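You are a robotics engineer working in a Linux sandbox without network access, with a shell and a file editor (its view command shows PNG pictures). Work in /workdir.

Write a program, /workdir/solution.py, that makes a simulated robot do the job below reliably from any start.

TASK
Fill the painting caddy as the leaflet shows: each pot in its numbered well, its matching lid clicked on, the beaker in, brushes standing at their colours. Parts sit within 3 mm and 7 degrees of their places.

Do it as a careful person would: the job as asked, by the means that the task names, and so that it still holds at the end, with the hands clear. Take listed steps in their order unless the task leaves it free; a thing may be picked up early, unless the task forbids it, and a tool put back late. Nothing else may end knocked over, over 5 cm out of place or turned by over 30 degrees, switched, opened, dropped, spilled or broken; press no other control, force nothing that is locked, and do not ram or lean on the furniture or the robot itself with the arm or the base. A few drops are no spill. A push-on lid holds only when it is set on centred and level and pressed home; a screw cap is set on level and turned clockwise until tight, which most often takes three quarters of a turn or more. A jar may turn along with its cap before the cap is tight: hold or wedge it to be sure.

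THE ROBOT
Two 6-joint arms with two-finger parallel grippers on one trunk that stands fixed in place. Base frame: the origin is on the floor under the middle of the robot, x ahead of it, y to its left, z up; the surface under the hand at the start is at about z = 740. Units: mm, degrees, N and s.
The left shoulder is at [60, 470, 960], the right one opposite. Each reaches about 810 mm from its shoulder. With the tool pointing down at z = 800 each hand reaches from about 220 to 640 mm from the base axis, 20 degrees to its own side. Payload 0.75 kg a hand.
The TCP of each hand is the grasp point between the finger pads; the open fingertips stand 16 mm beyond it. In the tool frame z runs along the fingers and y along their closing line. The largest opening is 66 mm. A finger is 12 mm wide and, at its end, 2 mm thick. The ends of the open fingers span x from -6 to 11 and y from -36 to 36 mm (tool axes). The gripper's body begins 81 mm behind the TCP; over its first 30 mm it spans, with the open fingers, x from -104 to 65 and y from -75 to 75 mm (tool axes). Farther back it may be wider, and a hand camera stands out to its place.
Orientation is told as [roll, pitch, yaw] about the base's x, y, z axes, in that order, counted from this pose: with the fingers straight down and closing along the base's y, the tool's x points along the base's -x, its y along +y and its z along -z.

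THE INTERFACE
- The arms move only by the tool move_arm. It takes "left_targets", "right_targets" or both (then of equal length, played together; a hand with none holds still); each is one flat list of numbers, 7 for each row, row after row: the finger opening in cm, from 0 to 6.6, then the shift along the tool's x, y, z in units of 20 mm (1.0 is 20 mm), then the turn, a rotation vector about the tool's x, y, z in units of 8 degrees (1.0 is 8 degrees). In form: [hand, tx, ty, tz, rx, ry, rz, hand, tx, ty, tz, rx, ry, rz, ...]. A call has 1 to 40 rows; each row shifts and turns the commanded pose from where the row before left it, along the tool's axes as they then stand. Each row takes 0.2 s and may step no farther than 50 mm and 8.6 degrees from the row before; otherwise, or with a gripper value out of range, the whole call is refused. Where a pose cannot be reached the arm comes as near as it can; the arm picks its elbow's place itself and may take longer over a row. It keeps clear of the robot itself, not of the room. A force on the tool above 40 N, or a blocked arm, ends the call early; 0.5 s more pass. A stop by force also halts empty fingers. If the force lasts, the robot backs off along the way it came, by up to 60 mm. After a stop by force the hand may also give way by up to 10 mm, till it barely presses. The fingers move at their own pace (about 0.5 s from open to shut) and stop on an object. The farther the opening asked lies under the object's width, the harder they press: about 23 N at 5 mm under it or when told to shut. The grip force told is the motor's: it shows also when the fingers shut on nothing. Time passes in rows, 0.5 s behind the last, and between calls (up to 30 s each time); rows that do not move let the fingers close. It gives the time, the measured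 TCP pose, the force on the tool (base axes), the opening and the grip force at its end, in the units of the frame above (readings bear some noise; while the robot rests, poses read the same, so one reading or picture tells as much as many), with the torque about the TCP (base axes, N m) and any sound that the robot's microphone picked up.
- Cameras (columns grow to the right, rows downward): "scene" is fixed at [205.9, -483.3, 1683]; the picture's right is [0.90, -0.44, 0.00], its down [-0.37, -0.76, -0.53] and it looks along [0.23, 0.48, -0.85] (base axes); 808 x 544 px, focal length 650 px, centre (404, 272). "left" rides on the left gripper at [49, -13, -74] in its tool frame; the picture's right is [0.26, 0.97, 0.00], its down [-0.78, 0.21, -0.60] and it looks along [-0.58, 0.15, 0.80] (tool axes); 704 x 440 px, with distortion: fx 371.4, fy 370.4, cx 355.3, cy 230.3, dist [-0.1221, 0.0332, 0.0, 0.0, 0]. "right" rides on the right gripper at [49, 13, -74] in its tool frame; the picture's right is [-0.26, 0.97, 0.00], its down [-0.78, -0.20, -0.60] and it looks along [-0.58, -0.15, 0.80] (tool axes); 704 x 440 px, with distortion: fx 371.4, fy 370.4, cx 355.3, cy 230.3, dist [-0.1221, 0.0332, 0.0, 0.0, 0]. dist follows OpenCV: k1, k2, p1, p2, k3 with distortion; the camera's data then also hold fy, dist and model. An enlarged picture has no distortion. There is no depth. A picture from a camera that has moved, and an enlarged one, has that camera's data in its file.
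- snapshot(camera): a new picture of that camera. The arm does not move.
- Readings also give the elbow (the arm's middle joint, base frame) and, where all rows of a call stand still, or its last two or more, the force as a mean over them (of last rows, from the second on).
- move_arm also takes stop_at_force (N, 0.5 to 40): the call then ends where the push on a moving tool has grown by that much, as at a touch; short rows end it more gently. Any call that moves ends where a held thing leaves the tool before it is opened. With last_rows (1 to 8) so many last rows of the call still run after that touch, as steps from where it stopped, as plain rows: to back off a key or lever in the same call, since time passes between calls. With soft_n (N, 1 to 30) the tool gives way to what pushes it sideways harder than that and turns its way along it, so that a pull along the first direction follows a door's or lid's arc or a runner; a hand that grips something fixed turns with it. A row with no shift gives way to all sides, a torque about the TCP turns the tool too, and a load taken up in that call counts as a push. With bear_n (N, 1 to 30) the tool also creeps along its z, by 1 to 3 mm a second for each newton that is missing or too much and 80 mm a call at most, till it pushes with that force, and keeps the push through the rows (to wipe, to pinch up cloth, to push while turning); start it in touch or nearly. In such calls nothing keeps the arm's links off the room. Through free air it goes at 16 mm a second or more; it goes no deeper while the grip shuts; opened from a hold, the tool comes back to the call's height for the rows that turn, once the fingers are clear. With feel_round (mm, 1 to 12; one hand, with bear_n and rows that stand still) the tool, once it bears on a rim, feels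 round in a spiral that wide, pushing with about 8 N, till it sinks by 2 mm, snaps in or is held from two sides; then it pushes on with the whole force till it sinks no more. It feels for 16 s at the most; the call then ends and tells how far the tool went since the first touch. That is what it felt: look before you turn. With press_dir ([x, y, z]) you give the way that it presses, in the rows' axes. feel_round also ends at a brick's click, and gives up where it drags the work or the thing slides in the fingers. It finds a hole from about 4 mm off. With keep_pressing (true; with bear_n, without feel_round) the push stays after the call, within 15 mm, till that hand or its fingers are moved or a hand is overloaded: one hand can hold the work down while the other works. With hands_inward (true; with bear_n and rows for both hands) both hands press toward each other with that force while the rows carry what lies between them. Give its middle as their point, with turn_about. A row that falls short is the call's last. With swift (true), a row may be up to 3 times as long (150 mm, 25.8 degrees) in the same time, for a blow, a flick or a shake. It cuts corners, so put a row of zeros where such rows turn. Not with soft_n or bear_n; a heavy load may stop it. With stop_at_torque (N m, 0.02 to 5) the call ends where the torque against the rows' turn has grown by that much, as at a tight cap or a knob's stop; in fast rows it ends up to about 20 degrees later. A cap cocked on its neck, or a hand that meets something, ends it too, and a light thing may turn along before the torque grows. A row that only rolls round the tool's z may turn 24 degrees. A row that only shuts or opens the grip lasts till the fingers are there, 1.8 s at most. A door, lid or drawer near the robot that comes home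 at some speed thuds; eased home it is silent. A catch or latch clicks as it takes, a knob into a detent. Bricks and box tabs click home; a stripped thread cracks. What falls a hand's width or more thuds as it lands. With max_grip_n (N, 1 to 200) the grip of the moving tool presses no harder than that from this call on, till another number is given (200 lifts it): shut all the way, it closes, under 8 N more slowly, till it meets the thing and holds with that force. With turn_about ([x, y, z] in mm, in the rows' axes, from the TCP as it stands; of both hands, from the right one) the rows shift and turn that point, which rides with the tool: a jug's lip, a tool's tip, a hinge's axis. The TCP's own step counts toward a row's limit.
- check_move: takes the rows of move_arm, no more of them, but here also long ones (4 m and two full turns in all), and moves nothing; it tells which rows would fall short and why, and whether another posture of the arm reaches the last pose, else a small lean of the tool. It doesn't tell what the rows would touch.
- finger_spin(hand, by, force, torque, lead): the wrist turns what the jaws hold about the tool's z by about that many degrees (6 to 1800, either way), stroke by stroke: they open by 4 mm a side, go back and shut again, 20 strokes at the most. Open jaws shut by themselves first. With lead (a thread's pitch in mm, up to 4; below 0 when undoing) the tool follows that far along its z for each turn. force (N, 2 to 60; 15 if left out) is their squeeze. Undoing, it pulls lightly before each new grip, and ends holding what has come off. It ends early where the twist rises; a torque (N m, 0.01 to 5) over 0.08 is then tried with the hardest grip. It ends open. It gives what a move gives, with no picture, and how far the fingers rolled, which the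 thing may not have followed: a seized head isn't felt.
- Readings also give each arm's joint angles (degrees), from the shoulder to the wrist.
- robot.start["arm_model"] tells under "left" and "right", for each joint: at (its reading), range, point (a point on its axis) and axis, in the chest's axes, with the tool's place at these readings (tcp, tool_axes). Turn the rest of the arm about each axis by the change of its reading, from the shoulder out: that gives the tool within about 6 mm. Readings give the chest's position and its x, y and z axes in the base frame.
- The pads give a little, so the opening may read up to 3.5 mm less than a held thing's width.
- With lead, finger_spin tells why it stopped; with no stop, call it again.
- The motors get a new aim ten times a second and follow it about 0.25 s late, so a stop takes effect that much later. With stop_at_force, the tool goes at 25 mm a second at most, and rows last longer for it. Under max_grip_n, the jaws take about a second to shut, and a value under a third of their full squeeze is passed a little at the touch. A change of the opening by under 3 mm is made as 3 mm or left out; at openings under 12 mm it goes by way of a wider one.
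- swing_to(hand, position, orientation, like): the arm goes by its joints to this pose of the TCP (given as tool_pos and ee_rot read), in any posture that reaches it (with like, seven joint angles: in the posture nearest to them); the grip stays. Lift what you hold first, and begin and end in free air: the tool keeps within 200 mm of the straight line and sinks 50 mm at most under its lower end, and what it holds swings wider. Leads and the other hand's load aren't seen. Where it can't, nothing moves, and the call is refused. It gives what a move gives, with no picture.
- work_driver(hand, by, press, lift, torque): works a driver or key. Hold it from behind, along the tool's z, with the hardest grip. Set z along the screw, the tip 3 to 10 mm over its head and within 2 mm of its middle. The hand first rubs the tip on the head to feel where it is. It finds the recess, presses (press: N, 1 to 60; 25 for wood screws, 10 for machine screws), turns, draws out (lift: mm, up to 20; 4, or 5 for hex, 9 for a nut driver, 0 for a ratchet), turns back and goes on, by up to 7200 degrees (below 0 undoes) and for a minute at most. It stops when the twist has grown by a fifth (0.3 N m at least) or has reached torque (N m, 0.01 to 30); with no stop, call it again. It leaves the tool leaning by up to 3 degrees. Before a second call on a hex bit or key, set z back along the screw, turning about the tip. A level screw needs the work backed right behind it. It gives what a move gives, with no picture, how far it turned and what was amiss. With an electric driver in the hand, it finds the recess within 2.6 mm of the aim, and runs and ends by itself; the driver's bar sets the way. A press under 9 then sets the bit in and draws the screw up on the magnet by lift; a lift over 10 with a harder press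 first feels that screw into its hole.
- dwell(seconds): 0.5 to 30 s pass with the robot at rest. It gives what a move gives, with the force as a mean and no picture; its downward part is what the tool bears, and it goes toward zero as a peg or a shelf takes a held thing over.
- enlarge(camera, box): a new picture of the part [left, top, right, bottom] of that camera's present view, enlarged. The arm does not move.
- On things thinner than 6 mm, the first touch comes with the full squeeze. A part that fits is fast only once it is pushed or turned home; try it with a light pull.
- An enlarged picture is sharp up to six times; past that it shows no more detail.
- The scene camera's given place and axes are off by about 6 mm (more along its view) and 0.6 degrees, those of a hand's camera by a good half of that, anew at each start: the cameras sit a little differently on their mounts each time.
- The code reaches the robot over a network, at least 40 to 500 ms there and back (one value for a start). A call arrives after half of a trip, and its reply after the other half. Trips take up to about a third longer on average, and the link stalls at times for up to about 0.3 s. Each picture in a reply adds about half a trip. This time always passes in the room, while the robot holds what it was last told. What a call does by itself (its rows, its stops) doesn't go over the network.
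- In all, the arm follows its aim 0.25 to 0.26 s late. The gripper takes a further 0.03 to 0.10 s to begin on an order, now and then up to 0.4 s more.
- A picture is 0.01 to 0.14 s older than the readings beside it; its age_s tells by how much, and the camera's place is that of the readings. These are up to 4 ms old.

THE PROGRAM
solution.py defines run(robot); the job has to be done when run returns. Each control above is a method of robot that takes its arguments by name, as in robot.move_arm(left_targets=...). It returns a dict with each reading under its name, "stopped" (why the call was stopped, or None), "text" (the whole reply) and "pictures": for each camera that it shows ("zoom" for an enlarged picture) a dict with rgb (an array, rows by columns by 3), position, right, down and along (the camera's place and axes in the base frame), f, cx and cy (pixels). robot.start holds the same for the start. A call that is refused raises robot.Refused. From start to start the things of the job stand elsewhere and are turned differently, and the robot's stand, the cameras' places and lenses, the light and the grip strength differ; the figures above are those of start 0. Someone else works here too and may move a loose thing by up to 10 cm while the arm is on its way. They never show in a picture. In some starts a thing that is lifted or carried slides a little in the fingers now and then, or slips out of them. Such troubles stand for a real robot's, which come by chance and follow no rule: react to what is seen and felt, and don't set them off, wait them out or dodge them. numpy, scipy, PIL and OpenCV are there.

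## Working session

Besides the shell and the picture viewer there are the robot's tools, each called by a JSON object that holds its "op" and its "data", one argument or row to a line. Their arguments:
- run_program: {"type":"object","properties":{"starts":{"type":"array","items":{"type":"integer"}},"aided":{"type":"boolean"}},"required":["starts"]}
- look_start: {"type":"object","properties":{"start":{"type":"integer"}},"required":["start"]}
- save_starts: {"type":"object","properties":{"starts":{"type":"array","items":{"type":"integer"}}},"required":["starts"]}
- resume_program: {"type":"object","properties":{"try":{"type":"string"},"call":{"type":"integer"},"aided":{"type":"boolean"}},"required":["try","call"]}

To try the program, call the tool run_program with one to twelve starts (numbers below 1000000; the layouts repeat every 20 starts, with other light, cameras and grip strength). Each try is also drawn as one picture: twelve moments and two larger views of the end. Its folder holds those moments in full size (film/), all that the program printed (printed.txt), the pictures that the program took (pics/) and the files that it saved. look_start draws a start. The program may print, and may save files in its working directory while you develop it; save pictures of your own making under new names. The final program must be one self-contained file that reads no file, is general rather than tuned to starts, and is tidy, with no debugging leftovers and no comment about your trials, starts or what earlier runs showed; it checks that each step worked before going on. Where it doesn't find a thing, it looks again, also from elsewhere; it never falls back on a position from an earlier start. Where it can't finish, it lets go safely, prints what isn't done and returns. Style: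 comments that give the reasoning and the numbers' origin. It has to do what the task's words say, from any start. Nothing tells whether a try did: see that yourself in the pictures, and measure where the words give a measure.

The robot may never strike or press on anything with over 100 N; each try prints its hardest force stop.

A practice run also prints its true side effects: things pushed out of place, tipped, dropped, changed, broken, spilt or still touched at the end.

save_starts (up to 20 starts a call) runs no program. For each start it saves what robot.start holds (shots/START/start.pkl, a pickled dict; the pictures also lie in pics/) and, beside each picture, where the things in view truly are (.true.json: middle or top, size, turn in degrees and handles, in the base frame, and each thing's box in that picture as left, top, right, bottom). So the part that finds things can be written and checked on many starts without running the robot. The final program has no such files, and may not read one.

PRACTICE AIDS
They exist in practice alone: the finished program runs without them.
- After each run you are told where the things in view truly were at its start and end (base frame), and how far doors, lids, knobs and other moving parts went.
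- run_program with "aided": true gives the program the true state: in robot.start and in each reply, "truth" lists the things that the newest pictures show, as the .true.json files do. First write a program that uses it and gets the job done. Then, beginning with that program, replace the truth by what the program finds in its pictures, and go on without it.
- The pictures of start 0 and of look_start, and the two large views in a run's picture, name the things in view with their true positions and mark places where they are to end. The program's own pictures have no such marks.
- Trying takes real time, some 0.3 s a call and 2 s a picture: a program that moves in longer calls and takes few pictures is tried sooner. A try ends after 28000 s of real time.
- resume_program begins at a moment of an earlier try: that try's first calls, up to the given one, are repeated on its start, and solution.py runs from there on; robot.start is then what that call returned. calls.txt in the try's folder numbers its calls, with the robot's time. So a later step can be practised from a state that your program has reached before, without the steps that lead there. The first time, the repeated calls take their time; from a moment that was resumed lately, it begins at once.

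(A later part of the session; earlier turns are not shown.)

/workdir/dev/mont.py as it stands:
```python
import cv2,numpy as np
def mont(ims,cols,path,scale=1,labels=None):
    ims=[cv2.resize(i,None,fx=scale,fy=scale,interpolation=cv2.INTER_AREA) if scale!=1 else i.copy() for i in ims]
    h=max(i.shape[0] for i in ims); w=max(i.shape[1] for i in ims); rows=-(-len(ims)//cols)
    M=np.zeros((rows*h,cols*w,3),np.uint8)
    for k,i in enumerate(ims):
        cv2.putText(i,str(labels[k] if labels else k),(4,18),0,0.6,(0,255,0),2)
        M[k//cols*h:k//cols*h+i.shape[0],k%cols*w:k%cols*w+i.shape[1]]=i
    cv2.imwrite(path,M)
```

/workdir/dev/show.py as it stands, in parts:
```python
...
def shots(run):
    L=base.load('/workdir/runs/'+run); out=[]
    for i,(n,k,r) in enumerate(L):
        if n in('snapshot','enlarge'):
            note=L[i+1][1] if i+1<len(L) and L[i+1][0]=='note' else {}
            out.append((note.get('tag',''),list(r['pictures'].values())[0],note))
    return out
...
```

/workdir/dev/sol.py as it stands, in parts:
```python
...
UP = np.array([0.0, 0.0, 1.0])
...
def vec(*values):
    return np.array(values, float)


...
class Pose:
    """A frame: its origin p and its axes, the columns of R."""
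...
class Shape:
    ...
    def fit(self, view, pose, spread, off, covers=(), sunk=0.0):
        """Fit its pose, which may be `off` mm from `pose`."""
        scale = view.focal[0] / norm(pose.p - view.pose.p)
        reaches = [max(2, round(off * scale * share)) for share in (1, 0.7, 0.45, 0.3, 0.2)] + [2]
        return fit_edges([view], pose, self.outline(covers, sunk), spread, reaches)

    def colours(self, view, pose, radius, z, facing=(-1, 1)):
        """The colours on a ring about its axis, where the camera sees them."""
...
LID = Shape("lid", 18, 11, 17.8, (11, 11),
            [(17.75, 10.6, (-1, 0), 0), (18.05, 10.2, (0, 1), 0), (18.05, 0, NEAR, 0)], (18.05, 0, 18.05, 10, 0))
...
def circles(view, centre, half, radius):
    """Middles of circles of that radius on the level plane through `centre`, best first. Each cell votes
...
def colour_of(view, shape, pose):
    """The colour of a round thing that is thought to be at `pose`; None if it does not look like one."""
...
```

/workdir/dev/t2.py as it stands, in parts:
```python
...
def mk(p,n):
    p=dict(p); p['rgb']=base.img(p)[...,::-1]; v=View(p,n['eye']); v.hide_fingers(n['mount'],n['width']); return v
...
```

```bash
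cd /workdir; cat src/70_cell.py src/80_job.py
```

```text
# ---------------------------------------------------------------- looking and moving about

RACK_HEIGHT = 16.0          # of a brush's axis over the table


class Cell:
    """The robot and what it knows of the table."""

    def __init__(self, robot):
        self.robot = robot
        self.left, self.right = self.arms = [Arm(robot, "left"), Arm(robot, "right")]
        self.calibration = Calibration(self.arms)
        self.caddy = None
        self.rack = []
        self.parked = set()
        self.pots = [Thing(POT, paint, well - WELL_DEPTH * UP) for paint, well in zip(PAINTS, WELLS)]
        self.lids = [Thing(LID, pot.colour, pot.place + 28 * UP) for pot in self.pots]      # on the pot's shoulder
        self.beaker = Thing(BEAKER, "white", BEAKER_WELL - WELL_DEPTH * UP)
        self.brushes = [Thing(BRUSH, colour, hole - HOLE_DEPTH * UP) for colour, hole in zip(HANDLES, HOLES)]
        self.things = self.pots + self.lids + [self.beaker] + self.brushes                  # the leaflet's order

    # ---- what is where

    def cylinders(self, without=()):
        standing = []
        for thing in self.things:
            if thing in without or any(arm.held is thing for arm in self.arms):
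                continue
            if thing.placed:
                standing.append((self.caddy.out(thing.place), thing.shape.radius, thing.shape.height))
            elif thing.pose and thing.shape is not BRUSH:
                standing.append((thing.pose.p, thing.shape.radius, thing.shape.height))
        return standing

    def room(self, without=(), rack=True):
        boxes = (caddy_boxes(self.caddy) if self.caddy else []) + (self.rack if rack else [])
        for brush in self.brushes:
            if brush.pose and not brush.placed and brush not in without and self.right.held is not brush:
                frame = Pose(brush.pose.p, rz(bearing(brush.pose.axis)))
                boxes.append((frame, vec(0, -7, 0), vec(160, 7, 7)))
        return Room(self.cylinders(without), boxes)

    # ---- moving

    def travel(self, arm, goal, opening=None, step=40.0, beside=False):
        """Go to a posture, as high over things as need be. The other arm makes room unless it works `beside`."""
        other = self.arms[arm is self.left]
        if not beside and other not in self.parked:
            self.park(other)
        self.parked.discard(arm)
        points = hand_points(arm, arm.width if arm.held else OPEN)
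        if arm.held:
            points = np.vstack([points, arm.hold.out(body_points(arm.held.shape))])
        room, best = self.room(), (-math.inf, None)
        enough = min(14, room.gap_along(arm, [arm.q], points) - 1, room.gap_along(arm, [goal], points) - 1)
        for height in (0, 800, 820, 840, 860, 885, 910, 950, 1000, 1050):
            stops = [arm.q, arm.raised(arm.q, height), arm.raised(goal, height), goal]
            if any(q is None for q in stops):
                continue
            legs = [arm.sweep(a, b, step) if abs(a - b).max() > 0.01 else [] for a, b in zip(stops, stops[1:])]
            gap = room.gap_along(arm, stops[1:2] + legs[1], points)
            if gap > best[0]:
                best = (gap, legs[0] + legs[1] + legs[2])
            if gap >= (14 if norm(arm.tool(goal).p - arm.tool().p) > 60 else enough):
                break
        if best[1]:
            arm.follow(best[1], opening)

    def park(self, arm):
        """Above the arm's own corner of the table, out of the other one's way."""
        if arm not in self.parked:
            self.travel(arm, arm.posture(vec(330, -430 * arm.sign, 960), 10), beside=True)
            self.parked.add(arm)

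    # ---- looking

    def look(self, arm):
        view = View(self.robot.snapshot(camera=arm.side)["pictures"][arm.side], arm.eye())
        view.hide_fingers(arm.mount, arm.width)
        mark(self, arm)  #D
        return view

    def look_at(self, arm, point, distance, lean=0, roll=0, beside=False):
        """A picture with `point` just above the gap between the fingertips."""
        ray = arm.mount.out(unit(vec(0, -0.25, 1)) * distance)
        for lean in range(lean, 75, 3):
            q = arm.posture(point, lean, ray, roll=roll)
            if arm.spare(q) > 2 and arm.tool(q).p[2] > TABLE + 105:
                self.travel(arm, q, None if arm.held else OPEN, beside=beside)
                return self.look(arm)
        raise Trouble("no view of that place is within reach")

    def find_caddy(self, view, near, doubt):
        """Fit the caddy where it is expected, else search for it; None if it is not in the picture."""
        covers = self.cylinders()
        fit = fit_edges([view], near, caddy_outline(covers), (10, 10, 10, 3, 3, 3), (14, 10, 6, 4, 3, 2))
        if fit.share < 0.75:
            fit = search_caddy(view, near, doubt, [cover for cover in covers if cover[0][2] < TABLE + 5])
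        log("caddy", fit.agree, fit.visible, fit.pose.minus(near))  #D
        return fit if fit.share > 0.65 and fit.agree > 100 else None

    def calibrate(self):
        """Each camera looks at its own fingers, and then at the caddy with every joint in a new place."""
        for arm in self.arms:
            self.park(arm)
        for arm in self.arms:
            for _ in range(3):
                view = View(self.robot.snapshot(camera=arm.side)["pictures"][arm.side], arm.mount)
                fit = fit_edges([view], Pose(), finger_outline(arm.width), (4, 4, 4, 0.2, 0.2, 0.2), (40, 30, 20, 10, 5, 3))
                log("fingers", fit.agree, fit.visible)  #D
                if fit.share > 0.8:
                    self.calibration.add_fingers(arm, fit)
                    break
                self.look_at(arm, vec(450, -300 * arm.sign, TABLE), 300)
            if not self.caddy:
                self.discover_caddy(arm)
            sights = 0
            for lean, roll, distance in ((5, 0, 380), (-5, 0, 260), (35, -70, 330), (45, 140, 330), (30, 0, 230)):
                view = self.look_at(arm, self.caddy.out((40 * arm.sign, 0, PLATE[2])), distance, lean, roll * arm.sign)
                fit = self.find_caddy(view, self.caddy, 4)
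                if fit:
                    self.calibration.add_caddy(arm, view, fit)
                    self.caddy = self.calibration.caddy
                    sights += 1
            if sights < 3:
                raise Trouble(f"the {arm.side} camera has not seen the caddy well enough")
        log(self.calibration.x)  #D

    def discover_caddy(self, arm):
        """Search the middle of the table, and then to either side of it."""
        for x, y in ((560, 60), (560, 220), (560, -100), (430, 60)):
            near = Pose((x, y, TABLE), rz(-90))
            view = self.look_at(arm, near.out((-40, 0, PLATE[2])), 400, 15)
            fit = self.find_caddy(view, near, 4)
            if fit:
                self.calibration.caddy_moved(fit.pose)
                self.calibration.add_caddy(arm, view, fit)
                self.caddy = self.calibration.caddy
                return
        raise Trouble("the caddy is not to be seen")

    def refind_caddy(self, arm, near):
        """Measure the caddy's place afresh, after it has been moved."""
        for lean, distance in ((10, 330), (30, 400), (0, 420)):
            view = self.look_at(arm, near.out((20 * arm.sign, 0, PLATE[2])), distance, lean)
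            fit = self.find_caddy(view, near, 0)
            if fit:
                self.calibration.caddy_moved(fit.pose)
                self.calibration.add_caddy(arm, view, fit)
                self.caddy = self.calibration.caddy
                return
        raise Trouble("the caddy is not to be seen")

    def notice(self, view, things, centre, half):
        """Note where those of the things are that the picture shows near `centre`; give them."""
        sights = []
        for shape in {thing.shape for thing in things} - {BRUSH}:
            for colour, fit in spot_round(view, shape, centre, half):
                sights += [(thing, fit) for thing in things if (thing.shape, thing.colour) == (shape, colour)]
        for brush in (thing for thing in things if thing.shape is BRUSH):
            fit = spot_brush(view, brush.colour, centre + (brush.pose.p[2] - TABLE if brush.pose else RACK_HEIGHT) * UP, half)
            sights += [(brush, fit)] if fit else []
        noticed = []
        for thing, fit in sorted(sights, key=lambda sight: -sight[1].share):
            top = fit.pose.out((0, 0, 0 if thing.shape is BRUSH else thing.shape.height))
            sight = view.pose.p - top
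            over_plate = self.caddy.into(top + sight * max(0, TABLE + PLATE[2] - top[2]) / sight[2])
            # A well is a circle too, and at a shallow angle so is many a thing.
            if thing in noticed or (abs(over_plate[:2]) < PLATE[:2]).all() or unit(sight)[2] < 0.42:
                continue
            if norm(sight) < thing.seen_from or norm(fit.pose.p - thing.pose.p) > 12:
                log("  seen", thing, fit.pose.p, fit.agree, fit.visible, round(norm(sight)), "" if not thing.pose else fit.pose.p - thing.pose.p)  #D
                thing.pose, thing.seen_from = fit.pose, norm(sight)
            noticed.append(thing)
        return noticed

    def loose(self):
        return [thing for thing in self.things if not thing.placed and all(arm.held is not thing for arm in self.arms)]

    def survey(self, wanted=None):
        """Look over the table: from a few places, and from more while a wanted thing is missing."""
        usual = [(self.left, p) for p in ((390, 470), (600, 470), (610, 280), (400, 240))] + \
                [(self.right, p) for p in ((400, -60), (610, -140), (590, -350), (380, -330))]
        more = [(self.right, p) for p in ((480, -230), (470, -470), (700, -250), (320, -180), (520, -40))] + \
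               [(self.left, p) for p in ((500, 360), (490, 570), (700, 380), (650, 150), (320, 350), (350, 80))]
        for n, (arm, (x, y)) in enumerate(usual + more):
            missing = [thing for thing in wanted or self.loose() if not thing.pose]
            if not missing and (wanted or n >= len(usual)):
                break
            view = self.look_at(arm, vec(x, y, TABLE), 370, -5)
            self.notice(view, self.loose(), vec(x + 50, y, TABLE), 270)
        if not self.rack:
            # The rack reaches 22 mm to either side of each brush, from 12 to 133 mm along it.
            self.rack = [(Pose(brush.pose.p, rz(bearing(brush.pose.axis))), vec(10, -24, 0), vec(135, 24, 3))
                         for brush in self.brushes if brush.pose]


# ---------------------------------------------------------------- the job

# How high over a thing's foot the fingertips take it: a lid just clear of the table, a pot by the part
# that stays above its well, the beaker near its rim.
GRIP_HEIGHT = {LID: 3.0, POT: 20.5, BEAKER: 52.0}
SWINGS = (0, 15, -15, 30, -30, 45, -45, 65, -65, 90, -90)
HOVER = 62.0        # back along the fingers, from where the camera sees the whole of a thing


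def fingertip(lean):
    """The point of the fingertips' edge that should be beside an upright thing's axis. The fingers touch
    with their tips, and a leaning one with its lower corner."""
    return vec(3.9 + 3.8 * np.clip(lean / 30, -1, 1), 0, 16)


def opening_for(shape):
    return min(OPEN, 2 * shape.radius + 18)


class Job(Cell):

    # ---- choosing a grip

    def approach(self, arm, shape, foot, lean, room, spare=1.5):
        """The posture in which the hand is round a thing at `foot`, turned so as to be clear of the rest."""
        points, best = hand_points(arm, opening_for(shape)), (2.0, None)
        for swing in SWINGS:
            q = arm.posture(foot + GRIP_HEIGHT[shape] * UP, lean, fingertip(lean), swing)
            if arm.spare(q) < spare or (swing and abs(q[4]) < 8):
                continue
            tool = arm.tool(q)
            gap = room.gap(np.vstack([tool.out(points - (0, 0, back)) for back in (0, 12, 25, 40)]), table=False)
            gap = min(gap, tool.out(points[48:])[:, 2].min() - TABLE)
            if gap > 7:
                return q
            if gap > best[0]:
                best = (gap, q)
        return best[1]

    def plan(self, arm, thing, foot, spare=1.5):
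        """The least lean with which the arm can both take a thing and stand it at `foot`: a thing stays
        upright only if the lean is the same. Gives the lean and both postures, or None."""
        room = self.room([thing] + [pot for pot in self.pots if pot.placed and pot.colour == thing.colour])
        for margin in (2.5, 0):
            for lean in range(12, 56, 2):
                there = self.approach(arm, thing.shape, foot, lean, room, spare + margin)
                here = None if there is None else self.approach(arm, thing.shape, thing.pose.p, lean, room, 0.7 + margin)
                if here is not None:
                    return lean, here, there
        return None

    def plan_relay(self, thing, foot=None, caddy=None):
        """A free spot, and the arm to put the thing there, from where the left arm can take it to `foot`."""
        room = self.room([thing])
        room.boxes += caddy_boxes(caddy) if caddy else []
        spots = [vec(x, y, TABLE) for x in range(320, 600, 20) for y in range(-200, 561, 20)]
        spots = [spot for spot in spots if norm(spot - thing.pose.p) > 30
                 and room.gap(spot + body_points(thing.shape), table=False) > 24]
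        best = vec(400, np.clip(thing.pose.p[1], 0, 500), TABLE)
        for spot in sorted(spots, key=lambda spot: norm(spot - best))[:40]:
            moved = Thing(thing.shape, thing.colour, thing.place)
            moved.pose = Pose(spot)
            for arm in sorted(self.arms, key=lambda arm: norm(arm.shoulder - thing.pose.p)):
                plan = self.plan(arm, thing, spot)
                if plan and (foot is None or self.plan(self.left, moved, foot, SPARE[thing.shape])):
                    return arm, spot, plan
        raise Trouble(f"the {thing} is out of reach or hemmed in")

    # ---- taking and putting down

    def hover(self, arm, thing, q):
        """Look at a thing from just behind posture q; tell whether it is still about there."""
        was, tool = thing.pose, arm.tool(q)
        hover = arm.joints(tool.shifted(-(HOVER + 0.5 * thing.shape.height - 10) * tool.axis))
        self.travel(arm, hover, opening_for(thing.shape))
        view = self.look(arm)
        thing.seen_from = math.inf
        if not self.notice(view, [thing], was.p * (1, 1, 0) + TABLE * UP, 90 if thing.shape is BRUSH else 60):
            thing.pose = None
            self.find(thing, was.p)
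            return False
        return norm(thing.pose.p - was.p) < 12

    def find(self, thing, near=None):
        """Look for a thing round where it was, and then all over the table."""
        if near is not None:
            arm, near = min(self.arms, key=lambda arm: norm(arm.shoulder - near)), near * (1, 1, 0) + TABLE * UP
            for distance, lean in ((330, 0), (400, 20)):
                if not thing.pose:
                    self.notice(self.look_at(arm, near, distance, lean), self.loose(), near, 220)
        if not thing.pose:
            self.survey([thing])
        if not thing.pose:
            raise Trouble(f"the {thing} is not to be seen")

    def take(self, arm, thing, q, grip):
        """From the hover, slide the open fingers round the thing, shut them and lift it."""
        goal = arm.tool(q)
        before = goal.shifted(-14 * goal.axis + 3 * UP)
        arm.follow(arm.sweep(arm.q, arm.solve(q, before, grip, free=0.3), 16))
        arm.follow(arm.sweep(arm.q, q, 8), touching=True)
        miss = arm.settle(q, grip, within=1.3, tries=3)
        if norm(miss) > 3.5:
            raise Trouble(f"the fingers do not get round the {thing}")
        hold = arm.tool().inverse() * thing.pose
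        arm.relax()
        arm.set_fingers(0)
        log("  took", thing, miss, arm.width)  #D
        if abs(arm.width - (2 * thing.shape.radius - 1.5)) > 3.5:
            raise Trouble(f"the fingers have not closed on the {thing}")
        # The fingers have pushed it to their middle.
        arm.held, arm.hold = thing, hold.shifted((0, -hold.out(hold.into(grip) * (0, 0, 1))[1], 0))
        arm.shift(20 * UP, grip, 6)

    def see_hold(self, arm, view):
        """Measure how the thing lies in the fingers, for it may have slid."""
        thing, tool = arm.held, arm.tool()
        middle = 0.7 * thing.shape.height * UP
        best = None
        for off, down in ((3, 0), (6, 0), (4, 6), (4, 12)):
            fit = thing.shape.fit(view, (tool * arm.hold).shifted(-down * UP), (3, 3, 3, 4, 4, 0.01), off)
            best = fit if not best or fit.share > best.share else best
            if best.share > 0.75:
                break
        hold = tool.inverse() * best.pose
        log("  hold", best.agree, best.visible, best.pose.out(middle) - (tool * arm.hold).out(middle), best.pose.axis, arm.width)  #D
        if best.share < 0.55:
            raise Trouble(f"the {thing} is not in the fingers as it should be")
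        arm.hold = hold
        view.hide(best.pose.out(body_points(thing.shape)), margin=6)

    def upright_at(self, arm, q, foot):
        """The posture near q in which the held thing stands upright with its foot at `foot`."""
        tool = arm.tool(q)
        R = aligning((tool * arm.hold).axis, UP) @ tool.R
        return arm.solve(q, Pose(foot - R @ arm.hold.p, R), arm.hold.p, free=0.05)

    def foot(self, arm):
        return arm.tool().out(arm.hold.p)

    def push_down(self, arm, q, force):
        """Go to posture q, where the thing should rest, and push it down. Gives how far it is above there."""
        start = arm.q
        n = max(1, math.ceil(norm(arm.tool(q).p - arm.tool().p) / 3))
        arm.follow([start + (q - start) * (i + 1) / n for i in range(n)], touching=True,
                   lead=arm.lead(q, -force * UP, arm.hold.p))
        miss = self.foot(arm) - arm.tool(q).out(arm.hold.p)
        log("  pushed", force, miss, arm.force, arm.width, arm.clicked)  #D
        return miss[2]

    def let_go(self, arm, back=55.0):
        thing = arm.held
        arm.relax()
        thing.pose, thing.seen_from = Pose(self.foot(arm)), math.inf
        arm.set_fingers(min(OPEN, arm.width + 13))
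        arm.held = None
        arm.shift(4 * UP - back * arm.tool().axis, step=14)

    def set_down(self, arm, q, spot):
        """Stand the held thing on the table."""
        self.travel(arm, self.upright_at(arm, q, spot + 18 * UP), step=32)
        self.see_hold(arm, self.look(arm))
        arm.follow(arm.sweep(arm.q, self.upright_at(arm, q, spot + 4 * UP), 8))
        self.push_down(arm, self.upright_at(arm, q, spot), 1.5)
        self.let_go(arm)
        return

    def relay(self, thing, foot=None, caddy=None):
        """Move a thing to a free spot."""
        for _ in range(3):
            arm, spot, (lean, here, there) = self.plan_relay(thing, foot, caddy)
            log("relay", thing, arm.side, spot, lean)  #D
            if self.hover(arm, thing, here):
                lean, here, there = self.plan(arm, thing, spot) or (lean, None, there)
                if here is not None:
                    self.take(arm, thing, here, fingertip(lean))
                    return self.set_down(arm, there, spot)
        raise Trouble(f"the {thing} does not stay where it is seen")

    def fetch(self, thing):
        """Get a round thing into the left hand, leaning as its place requires; gives the posture there."""
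        arm, seen = self.left, False
        for _ in range(6):
            foot = self.caddy.out(thing.place)
            plan = self.plan(arm, thing, foot, SPARE[thing.shape])
            if not plan:
                self.relay(thing, foot)
                seen = False
            elif seen:
                lean, here, there = plan
                log("fetch", thing, lean, here, there)  #D
                self.take(arm, thing, here, fingertip(lean))
                return there
            else:
                seen = self.hover(arm, thing, plan[1])
        raise Trouble(f"the {thing} does not stay where it is seen")

    # ---- into the caddy

    def see_place(self, view, thing):
        """Where a thing's foot belongs, as this very picture shows it: that is free of the arm's errors."""
        expected = self.caddy.out(thing.place)
        if thing.shape is LID:
            pot = self.pots[self.lids.index(thing)]
            fit = POT.fit(view, Pose(self.caddy.out(pot.place)), (2, 2, 0.7, 0.3, 0.3, 0.01), 3,
                          self.cylinders([pot]), WELL_DEPTH + 1)
            place, good = fit.pose.out(thing.place - pot.place), fit.agree > 15
        else:
            fit = fit_edges([view], self.caddy, caddy_outline(self.cylinders()), (2, 2, 1, 0.3, 0.3, 0.4), (10, 7, 5, 3, 2))
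            place, good = fit.pose.out(thing.place), fit.agree > 25
        log("  place", fit.agree, fit.visible, place - expected)  #D
        return place if good and fit.share > 0.55 and norm(place - expected) < 4 else None

    def put_in(self, thing, q):
        """Bring the held thing over its place, line it up by sight and push it home."""
        arm = self.left
        depth = 8 if thing.shape is LID else WELL_DEPTH         # from the first touch to home
        for attempt in range(4):
            above = self.caddy.out(thing.place) + (depth + (32 if thing.shape is LID else 24)) * UP
            self.travel(arm, self.upright_at(arm, q, above), step=32)
            view = self.look(arm)
            self.see_hold(arm, view)
            place = self.see_place(view, thing)
            if place is None:
                self.refind_caddy(arm, self.caddy)
                continue
            ready = self.upright_at(arm, q, place + (depth + 3) * UP)
            arm.follow(arm.sweep(arm.q, ready, 10))
            miss = arm.settle(ready, arm.hold.p, within=0.7, tries=8, weight=(1, 1, 0.5))
            log("  ready", miss)  #D
            arm.clicked = False
            home = self.upright_at(arm, ready, place)
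            if thing.shape is LID:
                for force in (2, 6, 10, 14, 18, 22, 26):
                    above = self.push_down(arm, home, force)
                    if arm.clicked:
                        break
                self.look(arm)  #D
                return self.let_go(arm)
            elif self.push_down(arm, self.upright_at(arm, ready, place + 7 * UP), 1) < 3.5 and self.push_down(arm, home, 3) < 3:
                return self.let_go(arm)
            arm.shift(12 * UP, arm.hold.p, 4)
        raise Trouble(f"the {thing} does not go in")

    def check(self, arm, thing):
        """Whether the picture from here shows the thing upright in its place."""
        view = self.look(arm)
        sunk = 0 if thing.shape is LID else WELL_DEPTH + 1
        expected = Pose(self.caddy.out(thing.place))
        fit = thing.shape.fit(view, expected, (3, 3, 3, 4, 4, 0.01), 3, self.cylinders([thing]), sunk)
        log("  check", thing, fit.agree, fit.visible, fit.pose.minus(expected))  #D
        return fit.share > 0.55

    def fit_in(self, thing):
        q = self.fetch(thing)
        self.put_in(thing, q)
        thing.placed = self.check(self.left, thing)


SPARE = {POT: 2.0, BEAKER: 2.0, LID: 5.5}
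```

```bash
cd /workdir; cat runs/009_start0/log.txt | cut -c1-260
```

```text
[3] fingers 60 60
[5] caddy 525 531 [12.33 54.02  4.64  0.37 -1.17 -1.4 ]
[7] caddy 450 451 [ 0.28 -0.36 -0.34 -0.15 -0.16 -0.02]
[9] caddy 383 385 [ 0.6   0.87 -0.3  -0.14 -0.16  0.06]
[11] caddy 506 521 [ 2.41  2.79  0.4   0.27 -0.49  0.26]
[13] caddy 385 385 [ 1.27  0.22  0.32  0.11 -0.19  0.21]
[15] caddy 395 398 [-0.04  0.38 -0.14 -0.08  0.    0.06]
[16] fingers 59 60
[19] caddy 472 487 [-3.07 15.07  7.83  3.98  2.51 -2.03]
[21] caddy 414 421 [-1.41  2.39 -0.27  0.09  0.1   0.19]
[23] caddy 524 533 [-1.86  1.93 -1.51  0.02  0.45  0.36]
[25] caddy 434 435 [-0.27  2.14  1.36  0.28 -0.12  0.1 ]
[27] caddy 389 405 [-0.72  0.49 -0.53  0.07  0.02  0.14]
[27] [  0.08   0.07  -0.    -0.81   1.18  -1.28   3.41  -3.05   0.23   0.07  -0.38  -0.24   1.29   0.25  -0.06  -3.82   0.79  -2.14  -3.41   4.68   4.78   0.43   0.39  -0.11 563.94 116.93 739.88 -89.91]
[30]   seen white beaker [697.81 376.93 740.65] 112 120 509 
[30]   seen purple pot [499.19 528.67 740.06] 92 107 394 
[30]   seen red pot [602.47 521.88 740.24] 91 107 459 
[30]   seen yellow pot [614.47 432.31 740.12] 91 108 461 
[30]   seen orange pot [408.79 462.05 740.2 ] 82 99 341 
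[30]   seen green pot [444.7  393.1  740.25] 83 103 359 
[30]   seen blue pot [525.68 382.64 740.19] 86 107 404 
[30]   seen pink pot [388.53 292.95 740.23] 76 104 364 
[32]   seen white beaker [696.92 377.3  740.09] 77 78 355 [-0.89  0.37 -0.56]
[32]   seen purple pot [498.42 528.85 739.93] 78 88 329 [-0.77  0.19 -0.13]
[32]   seen blue pot [525.26 381.82 739.64] 74 86 323 [-0.42 -0.82 -0.55]
[32]   seen red pot [601.83 521.77 740.13] 82 99 346 [-0.64 -0.11 -0.11]
[32]   seen yellow pot [613.79 431.95 740.06] 81 100 339 [-0.68 -0.36 -0.06]
[32]   seen black pot [554.3  323.98 740.11] 71 98 342 
[34]   seen black pot [554.23 323.74 740.03] 69 87 324 [-0.07 -0.24 -0.08]
[36]   seen pink pot [388.32 292.6  739.7 ] 83 89 331 [-0.21 -0.36 -0.53]
[39]   seen blue lid [ 387.5  -187.75  739.77] 54 54 357 
[39]   seen yellow lid [ 521.47 -205.23  740.28] 54 54 412 
[39]   seen red lid [428.32  -7.43 739.82] 53 54 379 
[39]   seen pink lid [ 601.95 -212.24  740.15] 44 45 461 
[39]   seen green lid [587.69 -80.6  739.87] 52 54 444 
[39]   seen black lid [ 482.62 -100.08  740.15] 50 54 384 
[41]   seen pink lid [ 601.09 -212.    739.97] 54 54 355 [-0.86  0.24 -0.19]
[41]   seen yellow lid [ 520.85 -205.15  739.99] 49 49 333 [-0.62  0.08 -0.29]
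[41]   seen green lid [586.62 -80.47 739.63] 54 54 364 [-1.06  0.13 -0.25]
[41]   seen purple lid [ 679.4  -202.45  739.92] 54 54 390 
[41]   seen white brush [ 537.96 -371.55  755.56] 70 72 380 
[41]   seen teal brush [ 541.82 -327.44  755.88] 88 91 361 
[41]   seen orange lid [650.88 -90.36 740.07] 52 54 387 
[41]   seen black lid [482.54 -99.89 740.04] 38 42 340 [-0.08  0.2  -0.11]
[43]   seen teal brush [ 540.78 -327.28  755.99] 91 91 342 [-1.04  0.16  0.12]
[43]   seen white brush [ 535.84 -370.82  755.95] 91 91 343 [-2.12  0.73  0.39]
[47]   seen blue lid [ 386.56 -187.32  739.5 ] 54 54 347 [-0.94  0.43 -0.26]
[51]   seen pink lid [ 600.52 -211.35  740.13] 54 54 328 [-0.57  0.65  0.17]
[51]   seen purple lid [ 678.74 -201.85  739.99] 53 54 358 [-0.66  0.6   0.07]
[55]   seen red lid [426.92  -7.46 739.55] 53 54 346 [-1.4  -0.03 -0.27]
[55]   seen black lid [ 482.   -100.11  740.23] 46 54 339 [-0.54 -0.23  0.19]
[58]   seen orange pot [408.64 462.04 739.95] 81 94 334 [-0.15 -0.01 -0.25]
[58]   seen green pot [444.77 393.35 740.02] 67 87 324 [ 0.07  0.25 -0.23]
[58]   seen pink pot [387.79 292.73 740.  ] 38 58 322 [-0.53  0.13  0.29]
[62]   seen white beaker [697.23 376.44 740.72] 113 113 305 [ 0.31 -0.86  0.63]
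[62]   seen red pot [602.41 521.27 739.99] 85 102 342 [ 0.58 -0.5  -0.14]
[62]   seen yellow pot [614.49 431.67 740.01] 73 88 315 [ 0.71 -0.28 -0.05]
[68] DUMP survey
[68] missing ['orange brush']
[70]   seen yellow pot [612.97 431.77 739.94] 94 101 150 [-1.52  0.1  -0.07]
[70] fetch yellow pot 12 [-3.95 45.82 74.94  0.   47.23  0.  ] [-21.34  51.84  59.6   -3.93  57.07  17.87]
[74]   took yellow pot [-0.21  0.29  0.13] 30.7
[77]   hold 74 81 [-0.48  0.33 -0.15] [0.01 0.   1.  ] 30.7
[77]   place 92 95 [ 0.04 -0.16 -0.55]
[80]   ready [-0.09 -0.05 -1.15]
[81]   pushed 1 [-0.93  0.41 -2.5 ] [-3.9  1.1  2.7] 30.7 False
[82]   pushed 3 [ 0.11 -0.03  0.29] [-10.8   4.3   6.1] 30.7 False
[86]   check yellow pot 68 74 [ 1.55 -1.25 -1.17 -0.72 -1.04 -0.  ]
[86] DUMP yellow_pot
[88]   seen purple pot [498.44 528.6  740.25] 92 99 153 [ 0.02 -0.25  0.32]
[88] fetch purple pot 12 [  7.61  29.18 107.94   0.    30.88  -0.  ] [-25.23  39.63  83.58   0.    44.79   0.  ]
[92]   took purple pot [-0.07  0.91  0.17] 30.7
[95]   hold 71 84 [-0.33  0.17 -0.46] [-0.   -0.01  1.  ] 30.7
[95]   place 118 120 [-0.07  0.23 -0.67]
[98]   ready [-0.4   0.1  -0.08]
[99]   pushed 1 [-0.99  0.2  -1.59] [1.1 0.2 1.9] 30.7 False
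[100]   pushed 3 [-0.04 -0.43  0.42] [-8.4  3.4  6. ] 30.7 False
[104]   check purple pot 66 74 [ 1.2  -0.35 -0.45 -0.16 -0.71  0.  ]
[104] DUMP purple_pot
[104] relay yellow lid right [360.   0. 740.] 12
[107]   seen yellow lid [ 520.4  -203.12  739.39] 53 54 143 [-0.45  2.03 -0.6 ]
[112]   took yellow lid [ 1.   -0.05  0.5 ] 35.5
[115]   hold 34 39 [ 0.31  0.49 -0.38] [ 0. -0.  1.] 35.5
[117]   pushed 1.5 [ 0.02 -0.69  0.41] [-0.8 -2.5  7.5] 35.5 False
[126]   seen yellow lid [360.38  -1.62 740.36] 54 54 318 
[126]   seen red lid [428.6   -7.05 739.86] 53 54 342 [1.68 0.41 0.3 ]
[132]   seen yellow lid [360.52  -1.32 740.29] 54 54 318 
[138]   seen yellow lid [360.26  -1.14 740.34] 54 54 319 
[144]   seen yellow lid [360.59  -0.99 740.52] 54 54 319 
[150]   seen yellow lid [360.58  -1.35 740.39] 54 54 320 
[150] Traceback (most recent call last):
  File "/workdir/dev/e6.py", line 8, in run
    J.fit_in(t); dbg.dump(J,str(t).replace(' ','_'))
    ~~~~~~~~^^^
  File "/workdir/dev/sol.py", line 1461, in fit_in
    q = self.fetch(thing)
  File "/workdir/dev/sol.py", line 1402, in fetch
    raise Trouble(f"the {thing} does not stay where it is seen")
sol.Trouble: the yellow lid does not stay where it is seen
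```

```bash
cd /workdir; sed -n '/DUMP survey/,$p' runs/009_start4/log.txt | cut -c1-260; cat dev/show.py dev/base.py dev/t2.py; ls runs/009_start0 | head -30
```

```text
[58] DUMP survey
[58] missing []
[60]   seen yellow pot [570.15 396.15 740.95] 92 100 148 [-0.13  1.22  1.17]
[60] fetch yellow pot 12 [-8.24 39.29 87.74  0.   40.98  0.  ] [-24.8   60.25  42.87   0.    64.88   0.  ]
[64]   took yellow pot [-1.04  0.74  0.16] 30.2
[67]   hold 78 83 [-1.36  0.54 -0.1 ] [-0. -0.  1.] 30.2
[67]   place 85 93 [0.35 0.11 0.7 ]
[69]   ready [-0.45  0.3   0.66]
[70]   pushed 1 [-0.51  0.27 -2.13] [ 3.8 -1.8  2.1] 30.2 False
[71]   pushed 3 [-0.65  0.23  0.08] [-12.7   5.5   6.2] 30.2 False
[75]   check yellow pot 62 74 [ 1.21 -0.18  0.89 -0.09 -0.49  0.  ]
[75] DUMP yellow_pot
[77]   seen purple pot [399.21 521.83 740.66] 85 98 151 [-0.23  0.28  0.61]
[77] fetch purple pot 12 [  8.69  17.25 131.12   0.    19.63  -0.  ] [-27.01  44.81  73.42   0.    49.77   0.  ]
[81]   took purple pot [0.08 0.24 0.48] 30.6
[84]   hold 71 81 [-0.05 -0.01  0.54] [-0.  0.  1.] 30.6
[84]   place 99 104 [0.38 0.15 0.52]
[89]   ready [-0.35 -0.4  -0.03]
[90]   pushed 1 [-0.78  0.38 -0.45] [-4.4  1.8  2.5] 30.6 False
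[91]   pushed 3 [-0.11  0.    0.08] [-7.5  4.2  5. ] 30.6 False
[95]   check purple pot 64 74 [ 0.68 -0.14  0.72  0.   -0.42  0.  ]
[95] DUMP purple_pot
[95] relay yellow lid right [400.   0. 740.] 12
[98]   seen yellow lid [ 514.65 -182.33  740.54] 53 54 142 [ 0.38 -1.27  0.52]
[102]   took yellow lid [-0.3   0.27 -0.58] 35.3
[105]   hold 28 36 [0.8  0.87 1.14] [0.01 0.   1.  ] 35.3
[107]   pushed 1.5 [-1.8  -1.83  0.11] [ -8.3 -11.    4.5] 35.3 False
[113]   seen yellow lid [397.76  -0.89 739.67] 53 54 146 [-0.45  1.27 -0.44]
[113] fetch yellow lid 12 [-54.35  52.55  65.28   0.    50.18   0.  ] [-24.8   59.44  42.44   0.    66.13   0.  ]
[120]   took yellow lid [ 1.07 -0.69  1.19] 35.3
[123]   hold 25 36 [-3.9   0.91  1.07] [-0.19  0.05  0.98] 35.3
[123]   place 47 53 [0.9  0.02 0.31]
[132]   ready [ 0.3   1.02 -3.67]
[133]   pushed 2 [ 1.98 -2.62 13.37] [-7.6  3.5 -0.9] 35.3 False
[134]   pushed 6 [ 5.87 -2.68 19.54] [ 3.1 -1.9  2. ] 35.3 False
[135]   pushed 10 [ 4.94 -2.19 22.67] [-4.3  1.6  4. ] 35.3 False
[136]   pushed 14 [ 1.62 -0.58 14.69] [-10.3   5.    1.7] 35.3 False
[137]   pushed 18 [ 0.84 -0.07 14.22] [-10.8   4.5   2.1] 35.3 False
[138]   pushed 22 [ 1.95 -1.13 19.09] [-12.2   5.4   4.5] 35.3 False
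[139]   pushed 26 [-0.75 -0.59  7.87] [10.  -4.3  2.3] 35.3 False
[144]   check yellow lid 10 39 [ 0.22  0.47 -1.78  0.57 -0.77 -0.  ]
[144] DUMP yellow_lid
[144] relay purple lid right [400.   0. 740.] 22
[147]   seen purple lid [ 665.88 -206.09  741.19] 54 54 146 [-0.08 -0.85  0.98]
[154]   took purple lid [0.04 0.85 0.98] 34.9
[157]   hold 34 34 [ 0.42  0.27 -0.11] [-0.01  0.    1.  ] 34.9
[159]   pushed 1.5 [-0.12  0.52 -0.09] [-0.2  0.7  6.8] 34.9 False
[165]   seen purple lid [399.48   2.48 739.4 ] 51 54 146 [ 0.06  2.2  -0.6 ]
[165] fetch purple lid 12 [-54.02  52.22  65.99   0.    49.78   0.  ] [-27.01  43.78  73.16   0.    51.06   0.  ]
[169]   took purple lid [-0.33 -0.77  0.21] 35.3
[172]   hold 31 39 [ 1.11  0.28 -0.28] [0.03 0.03 1.  ] 35.3
[172]   place 51 57 [ 1.16 -0.1   0.02]
[181]   ready [ 0.01  0.04 -0.47]
[182]   pushed 2 [ 0.47 -0.6   1.6 ] [-7.8  5.2  4. ] 35.3 False
[183]   pushed 6 [ 0.61 -0.64  0.89] [-8.7  5.6  8.7] 35.3 False
[184]   pushed 10 [ 0.52 -0.61  1.19] [ 8.5 -4.8  4.9] 35.3 False
[185]   pushed 14 [ 0.35 -0.23 -0.59] [-7.5  4.1 17.6] 35.3 False
[186]   pushed 18 [ 0.32 -0.23 -0.49] [ 6.5 -3.8 11.7] 35.3 False
[187]   pushed 22 [ 0.12 -0.13 -0.49] [ 0.5 -0.4 14.9] 35.3 False
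[188]   pushed 26 [-0.05 -0.09 -0.7 ] [ 3.7 -1.6 17. ] 35.3 False
[193]   check purple lid 49 53 [ 0.39 -0.22  1.03  0.35  0.69 -0.  ]
[193] DUMP purple_lid
import sys,base,cv2,re
from mont import mont
def shots(run):
    L=base.load('/workdir/runs/'+run); out=[]
    for i,(n,k,r) in enumerate(L):
        if n in('snapshot','enlarge'):
            note=L[i+1][1] if i+1<len(L) and L[i+1][0]=='note' else {}
            out.append((note.get('tag',''),list(r['pictures'].values())[0],note))
    return out
if __name__=='__main__':
    S=[s for s in shots(sys.argv[1]) if re.search(sys.argv[2],s[0])]
    if len(sys.argv)>5: S=eval('S['+sys.argv[5]+']')
    mont([cv2.resize(base.img(s[1]),(704,int(704*base.img(s[1]).shape[0]/base.img(s[1]).shape[1])),interpolation=cv2.INTER_AREA) for s in S],int(sys.argv[3]),'/workdir/tmp/m.png',float(sys.argv[4]),[s[0] for s in S])
import numpy as np, pickle, time, os, cv2
from scipy.spatial.transform import Rotation as Rot
R0=np.diag([-1.,1,-1])
def rv(v): return Rot.from_rotvec(np.radians(v)).as_matrix()
def tov(R): return np.degrees(Rot.from_matrix(R).as_rotvec())
def Rz(a): return rv([0,0,a])
def Ry(a): return rv([0,a,0])
def Rx(a): return rv([a,0,0])
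def from_rpy(e): return Rz(e[2])@Ry(e[1])@Rx(e[0])@R0
def to_rpy(R): return Rot.from_matrix(R@R0).as_euler('xyz',degrees=True)
def tool(heading,lean,roll=0): return Rz(heading)@Ry(-lean)@R0@Rz(roll)
SH={'left':np.array([60,470,960.]),'right':np.array([60,-470,960.])}
def heading(side,p): d=np.array(p[:2])-SH[side][:2]; return np.degrees(np.arctan2(d[1],d[0]))
class Rec:
    """records calls and replies"""
    def __init__(s,robot):
        s.r=robot; s.Refused=robot.Refused; s.start=robot.start; s.f=open('log.pkl','wb'); s.n=0
        s.put('start',{},robot.start)
    def put(s,name,kw,r):
        o=dict(r); 
        o['pictures']={c:{k:(cv2.imencode('.jpg',v[...,::-1],[1,97,cv2.IMWRITE_JPEG_SAMPLING_FACTOR,cv2.IMWRITE_JPEG_SAMPLING_FACTOR_444])[1] if k=='rgb' else v) for k,v in p.items()} for c,p in r.get('pictures',{}).items()}
        pickle.dump((name,kw,o),s.f); s.f.flush()
    def note(s,**kw): pickle.dump(('note',kw,{'pictures':{}}),s.f); s.f.flush()
    def __getattr__(s,name):
        def call(**kw):
            r=getattr(s.r,name)(**kw); s.n+=1; s.put(name,kw,r); return r
        return call
def load(d):
    out=[]
    with open(os.path.join(d,'log.pkl'),'rb') as f:
        while True:
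            try: e=pickle.load(f)
            except Exception: break
            out.append(e)
    return out
def img(p): return cv2.imdecode(p['rgb'],1)
class Arm:
    def __init__(s,robot,side):
        s.robot=robot; s.side=side; s.r=robot.start; s.grip=66
        s.p=s.pos()+[4,0,8]; s.R=R0.copy()
    def pos(s): return np.array(s.r[s.side+'_tool_pos'])
    def rot(s): return from_rpy(s.r[s.side+'_ee_rot'])
    def swing(s,p,R):
        s.r=s.robot.swing_to(hand=s.side,position=[float(x) for x in p],orientation=[float(x) for x in to_rpy(R)]); s.p=np.array(p,float); s.R=R
    def rows(s,p,R=None,step=40,turn=8,grip=None,hold=0):
        if R is None: R=s.R
        if grip is not None: s.grip=grip
        p=np.array(p,float); w=tov(s.R.T@R); d=p-s.p
        n=int(max(1,np.ceil(np.linalg.norm(d)/step),np.ceil(np.linalg.norm(w)/turn))); out=[]
        for i in range(n):
            out+=[s.grip/10,*(s.R.T@d/n/20),*(w/n/8)]; s.R=s.R@rv(w/n)
        s.p=p; s.R=R
        return [float(x) for x in out+[s.grip/10,0,0,0,0,0,0]*hold]
    def send(s,rows,**kw):
        for i in range(0,len(rows),280):
            s.r=s.robot.move_arm(**{s.side+'_targets':rows[i:i+280]},**kw)
            if s.r['stopped']: print('STOP',s.r['stopped']); break
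        return s.r
    def go(s,p,R=None,step=40,turn=8,grip=None,hold=1,**kw):
        r=s.send(s.rows(p,R,step,turn,grip,hold),**kw)
        if hasattr(s.robot,'note'): s.robot.note(side=s.side,cp=s.p.copy(),cR=s.R.copy())
        return r
    def snap(s): return s.robot.snapshot(camera=s.side)
from sol import *
import base,show,glob,pickle,time
np.set_printoptions(precision=2,suppress=True,linewidth=200)
def mk(p,n):
    p=dict(p); p['rgb']=base.img(p)[...,::-1]; v=View(p,n['eye']); v.hide_fingers(n['mount'],n['width']); return v
if __name__=='__main__':
  out=[]
  for d in sorted(glob.glob('../runs/008_*')):
    run=d.split('/')[-1]; last=base.load(d)[-1][1]; T=last['T']; C=last['final']; c=T['painting caddy']; P=Pose((*c['centre'][:2],740),rz(c['yaw']))
    W={n:C.out(P.into(t['centre'])) for n,t in T.items()}; t0=time.time()
    for k,(t,p,n) in enumerate(show.shots(run)):
        if t in('cal','leaflet') and k not in(4,9): continue
        v=mk(p,n)
        for sh in(POT,LID,BEAKER):
            for sc,top in circles(v,vec(560,(330 if n['side']=='left' else -200),740+sh.height),330,sh.mouth)[:20]:
                if (abs(C.into(top)[:2])<(165,80)).all(): continue
                f=sh.fit(v,Pose(top-sh.height*UP),(4,4,1,.2,.2,.01),2.5)
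                near=min(W,key=lambda m:norm((W[m]-f.pose.p)[:2])); e=(f.pose.p-W[near])[:2]
                out.append(dict(run=run,k=k,tag=t,shape=sh.name,score=sc,agree=f.agree,vis=f.visible,near=near,e=e,p=f.pose.p,dist=norm(top-v.pose.p),elev=math.degrees(math.asin(unit(v.pose.p-top)[2])),
                    col=sh.colours(v,f.pose,*sh.patch),px=v.project(top),neck=sh.colours(v,f.pose,sh.radius-1,sh.height-4,(.15,1)),tab=np.median(v.rgb[v.hidden==0],0)))
    print(run,len(out),time.time()-t0)
  pickle.dump(out,open('../tmp/det.pkl','wb'))
calls.txt
film
film.png
log.pkl
log.txt
pics
printed.txt
purple_pot.job
solution.py
survey.job
yellow_pot.job
```

```bash
cd /workdir/dev; python3 show.py 009_start0 '12[0-9] |13[0-3] ' 2 1.0
```

```text
(no output)
```

View /workdir/tmp/m.png

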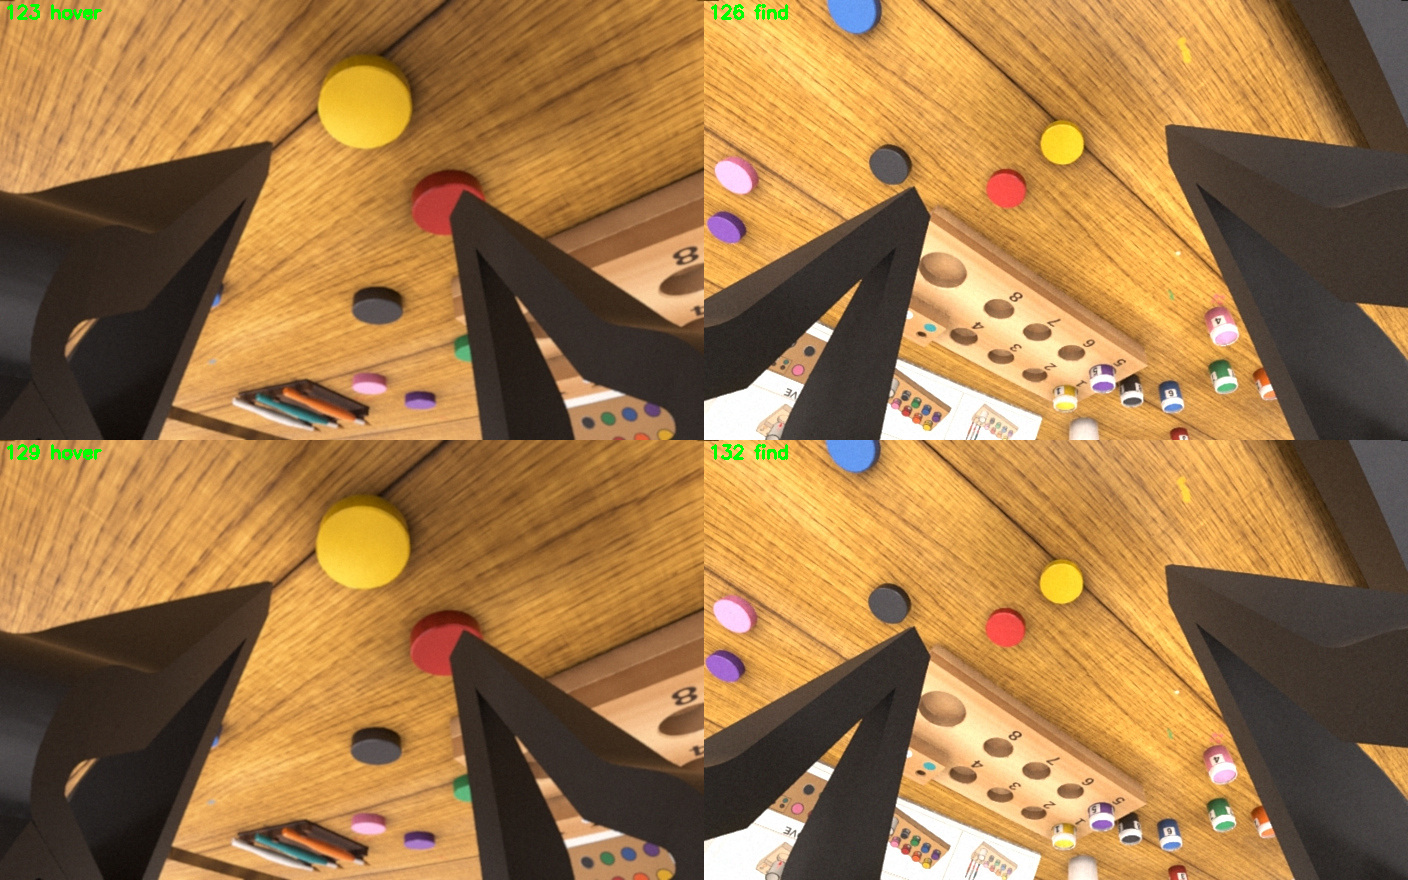

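```bash
cd /workdir/dev; cat > t6.py <<'E'
from t2 import *
S=[s for s in show.shots('009_start0') if s[0].startswith('123 ')]
t,p,n=S[0]; v=mk(p,n)
for sc,top in circles(v,vec(360,0,751),60,17.8):
    f=LID.fit(v,Pose(top-11*UP),(4,4,1,.2,.2,.01),2.5)
    print(sc,top,f.pose.p,f.agree,f.visible,colour_of(v,LID,f.pose), np.median(LID.colours(v,f.pose,*LID.patch),0))
E
python3 t6.py; python3 show.py 009_start4 '(11[0-9]|12[0-9]|13[0-9]|14[0-5]|16[0-9]|17[0-9]|18[0-9]|19[0-9]) ' 2 1.0
```

```text
0.8159273862838745 [358.5   0.  751. ] [358.38  -0.18 739.52] 54 54 None [239.23 187.76  43.03]
```

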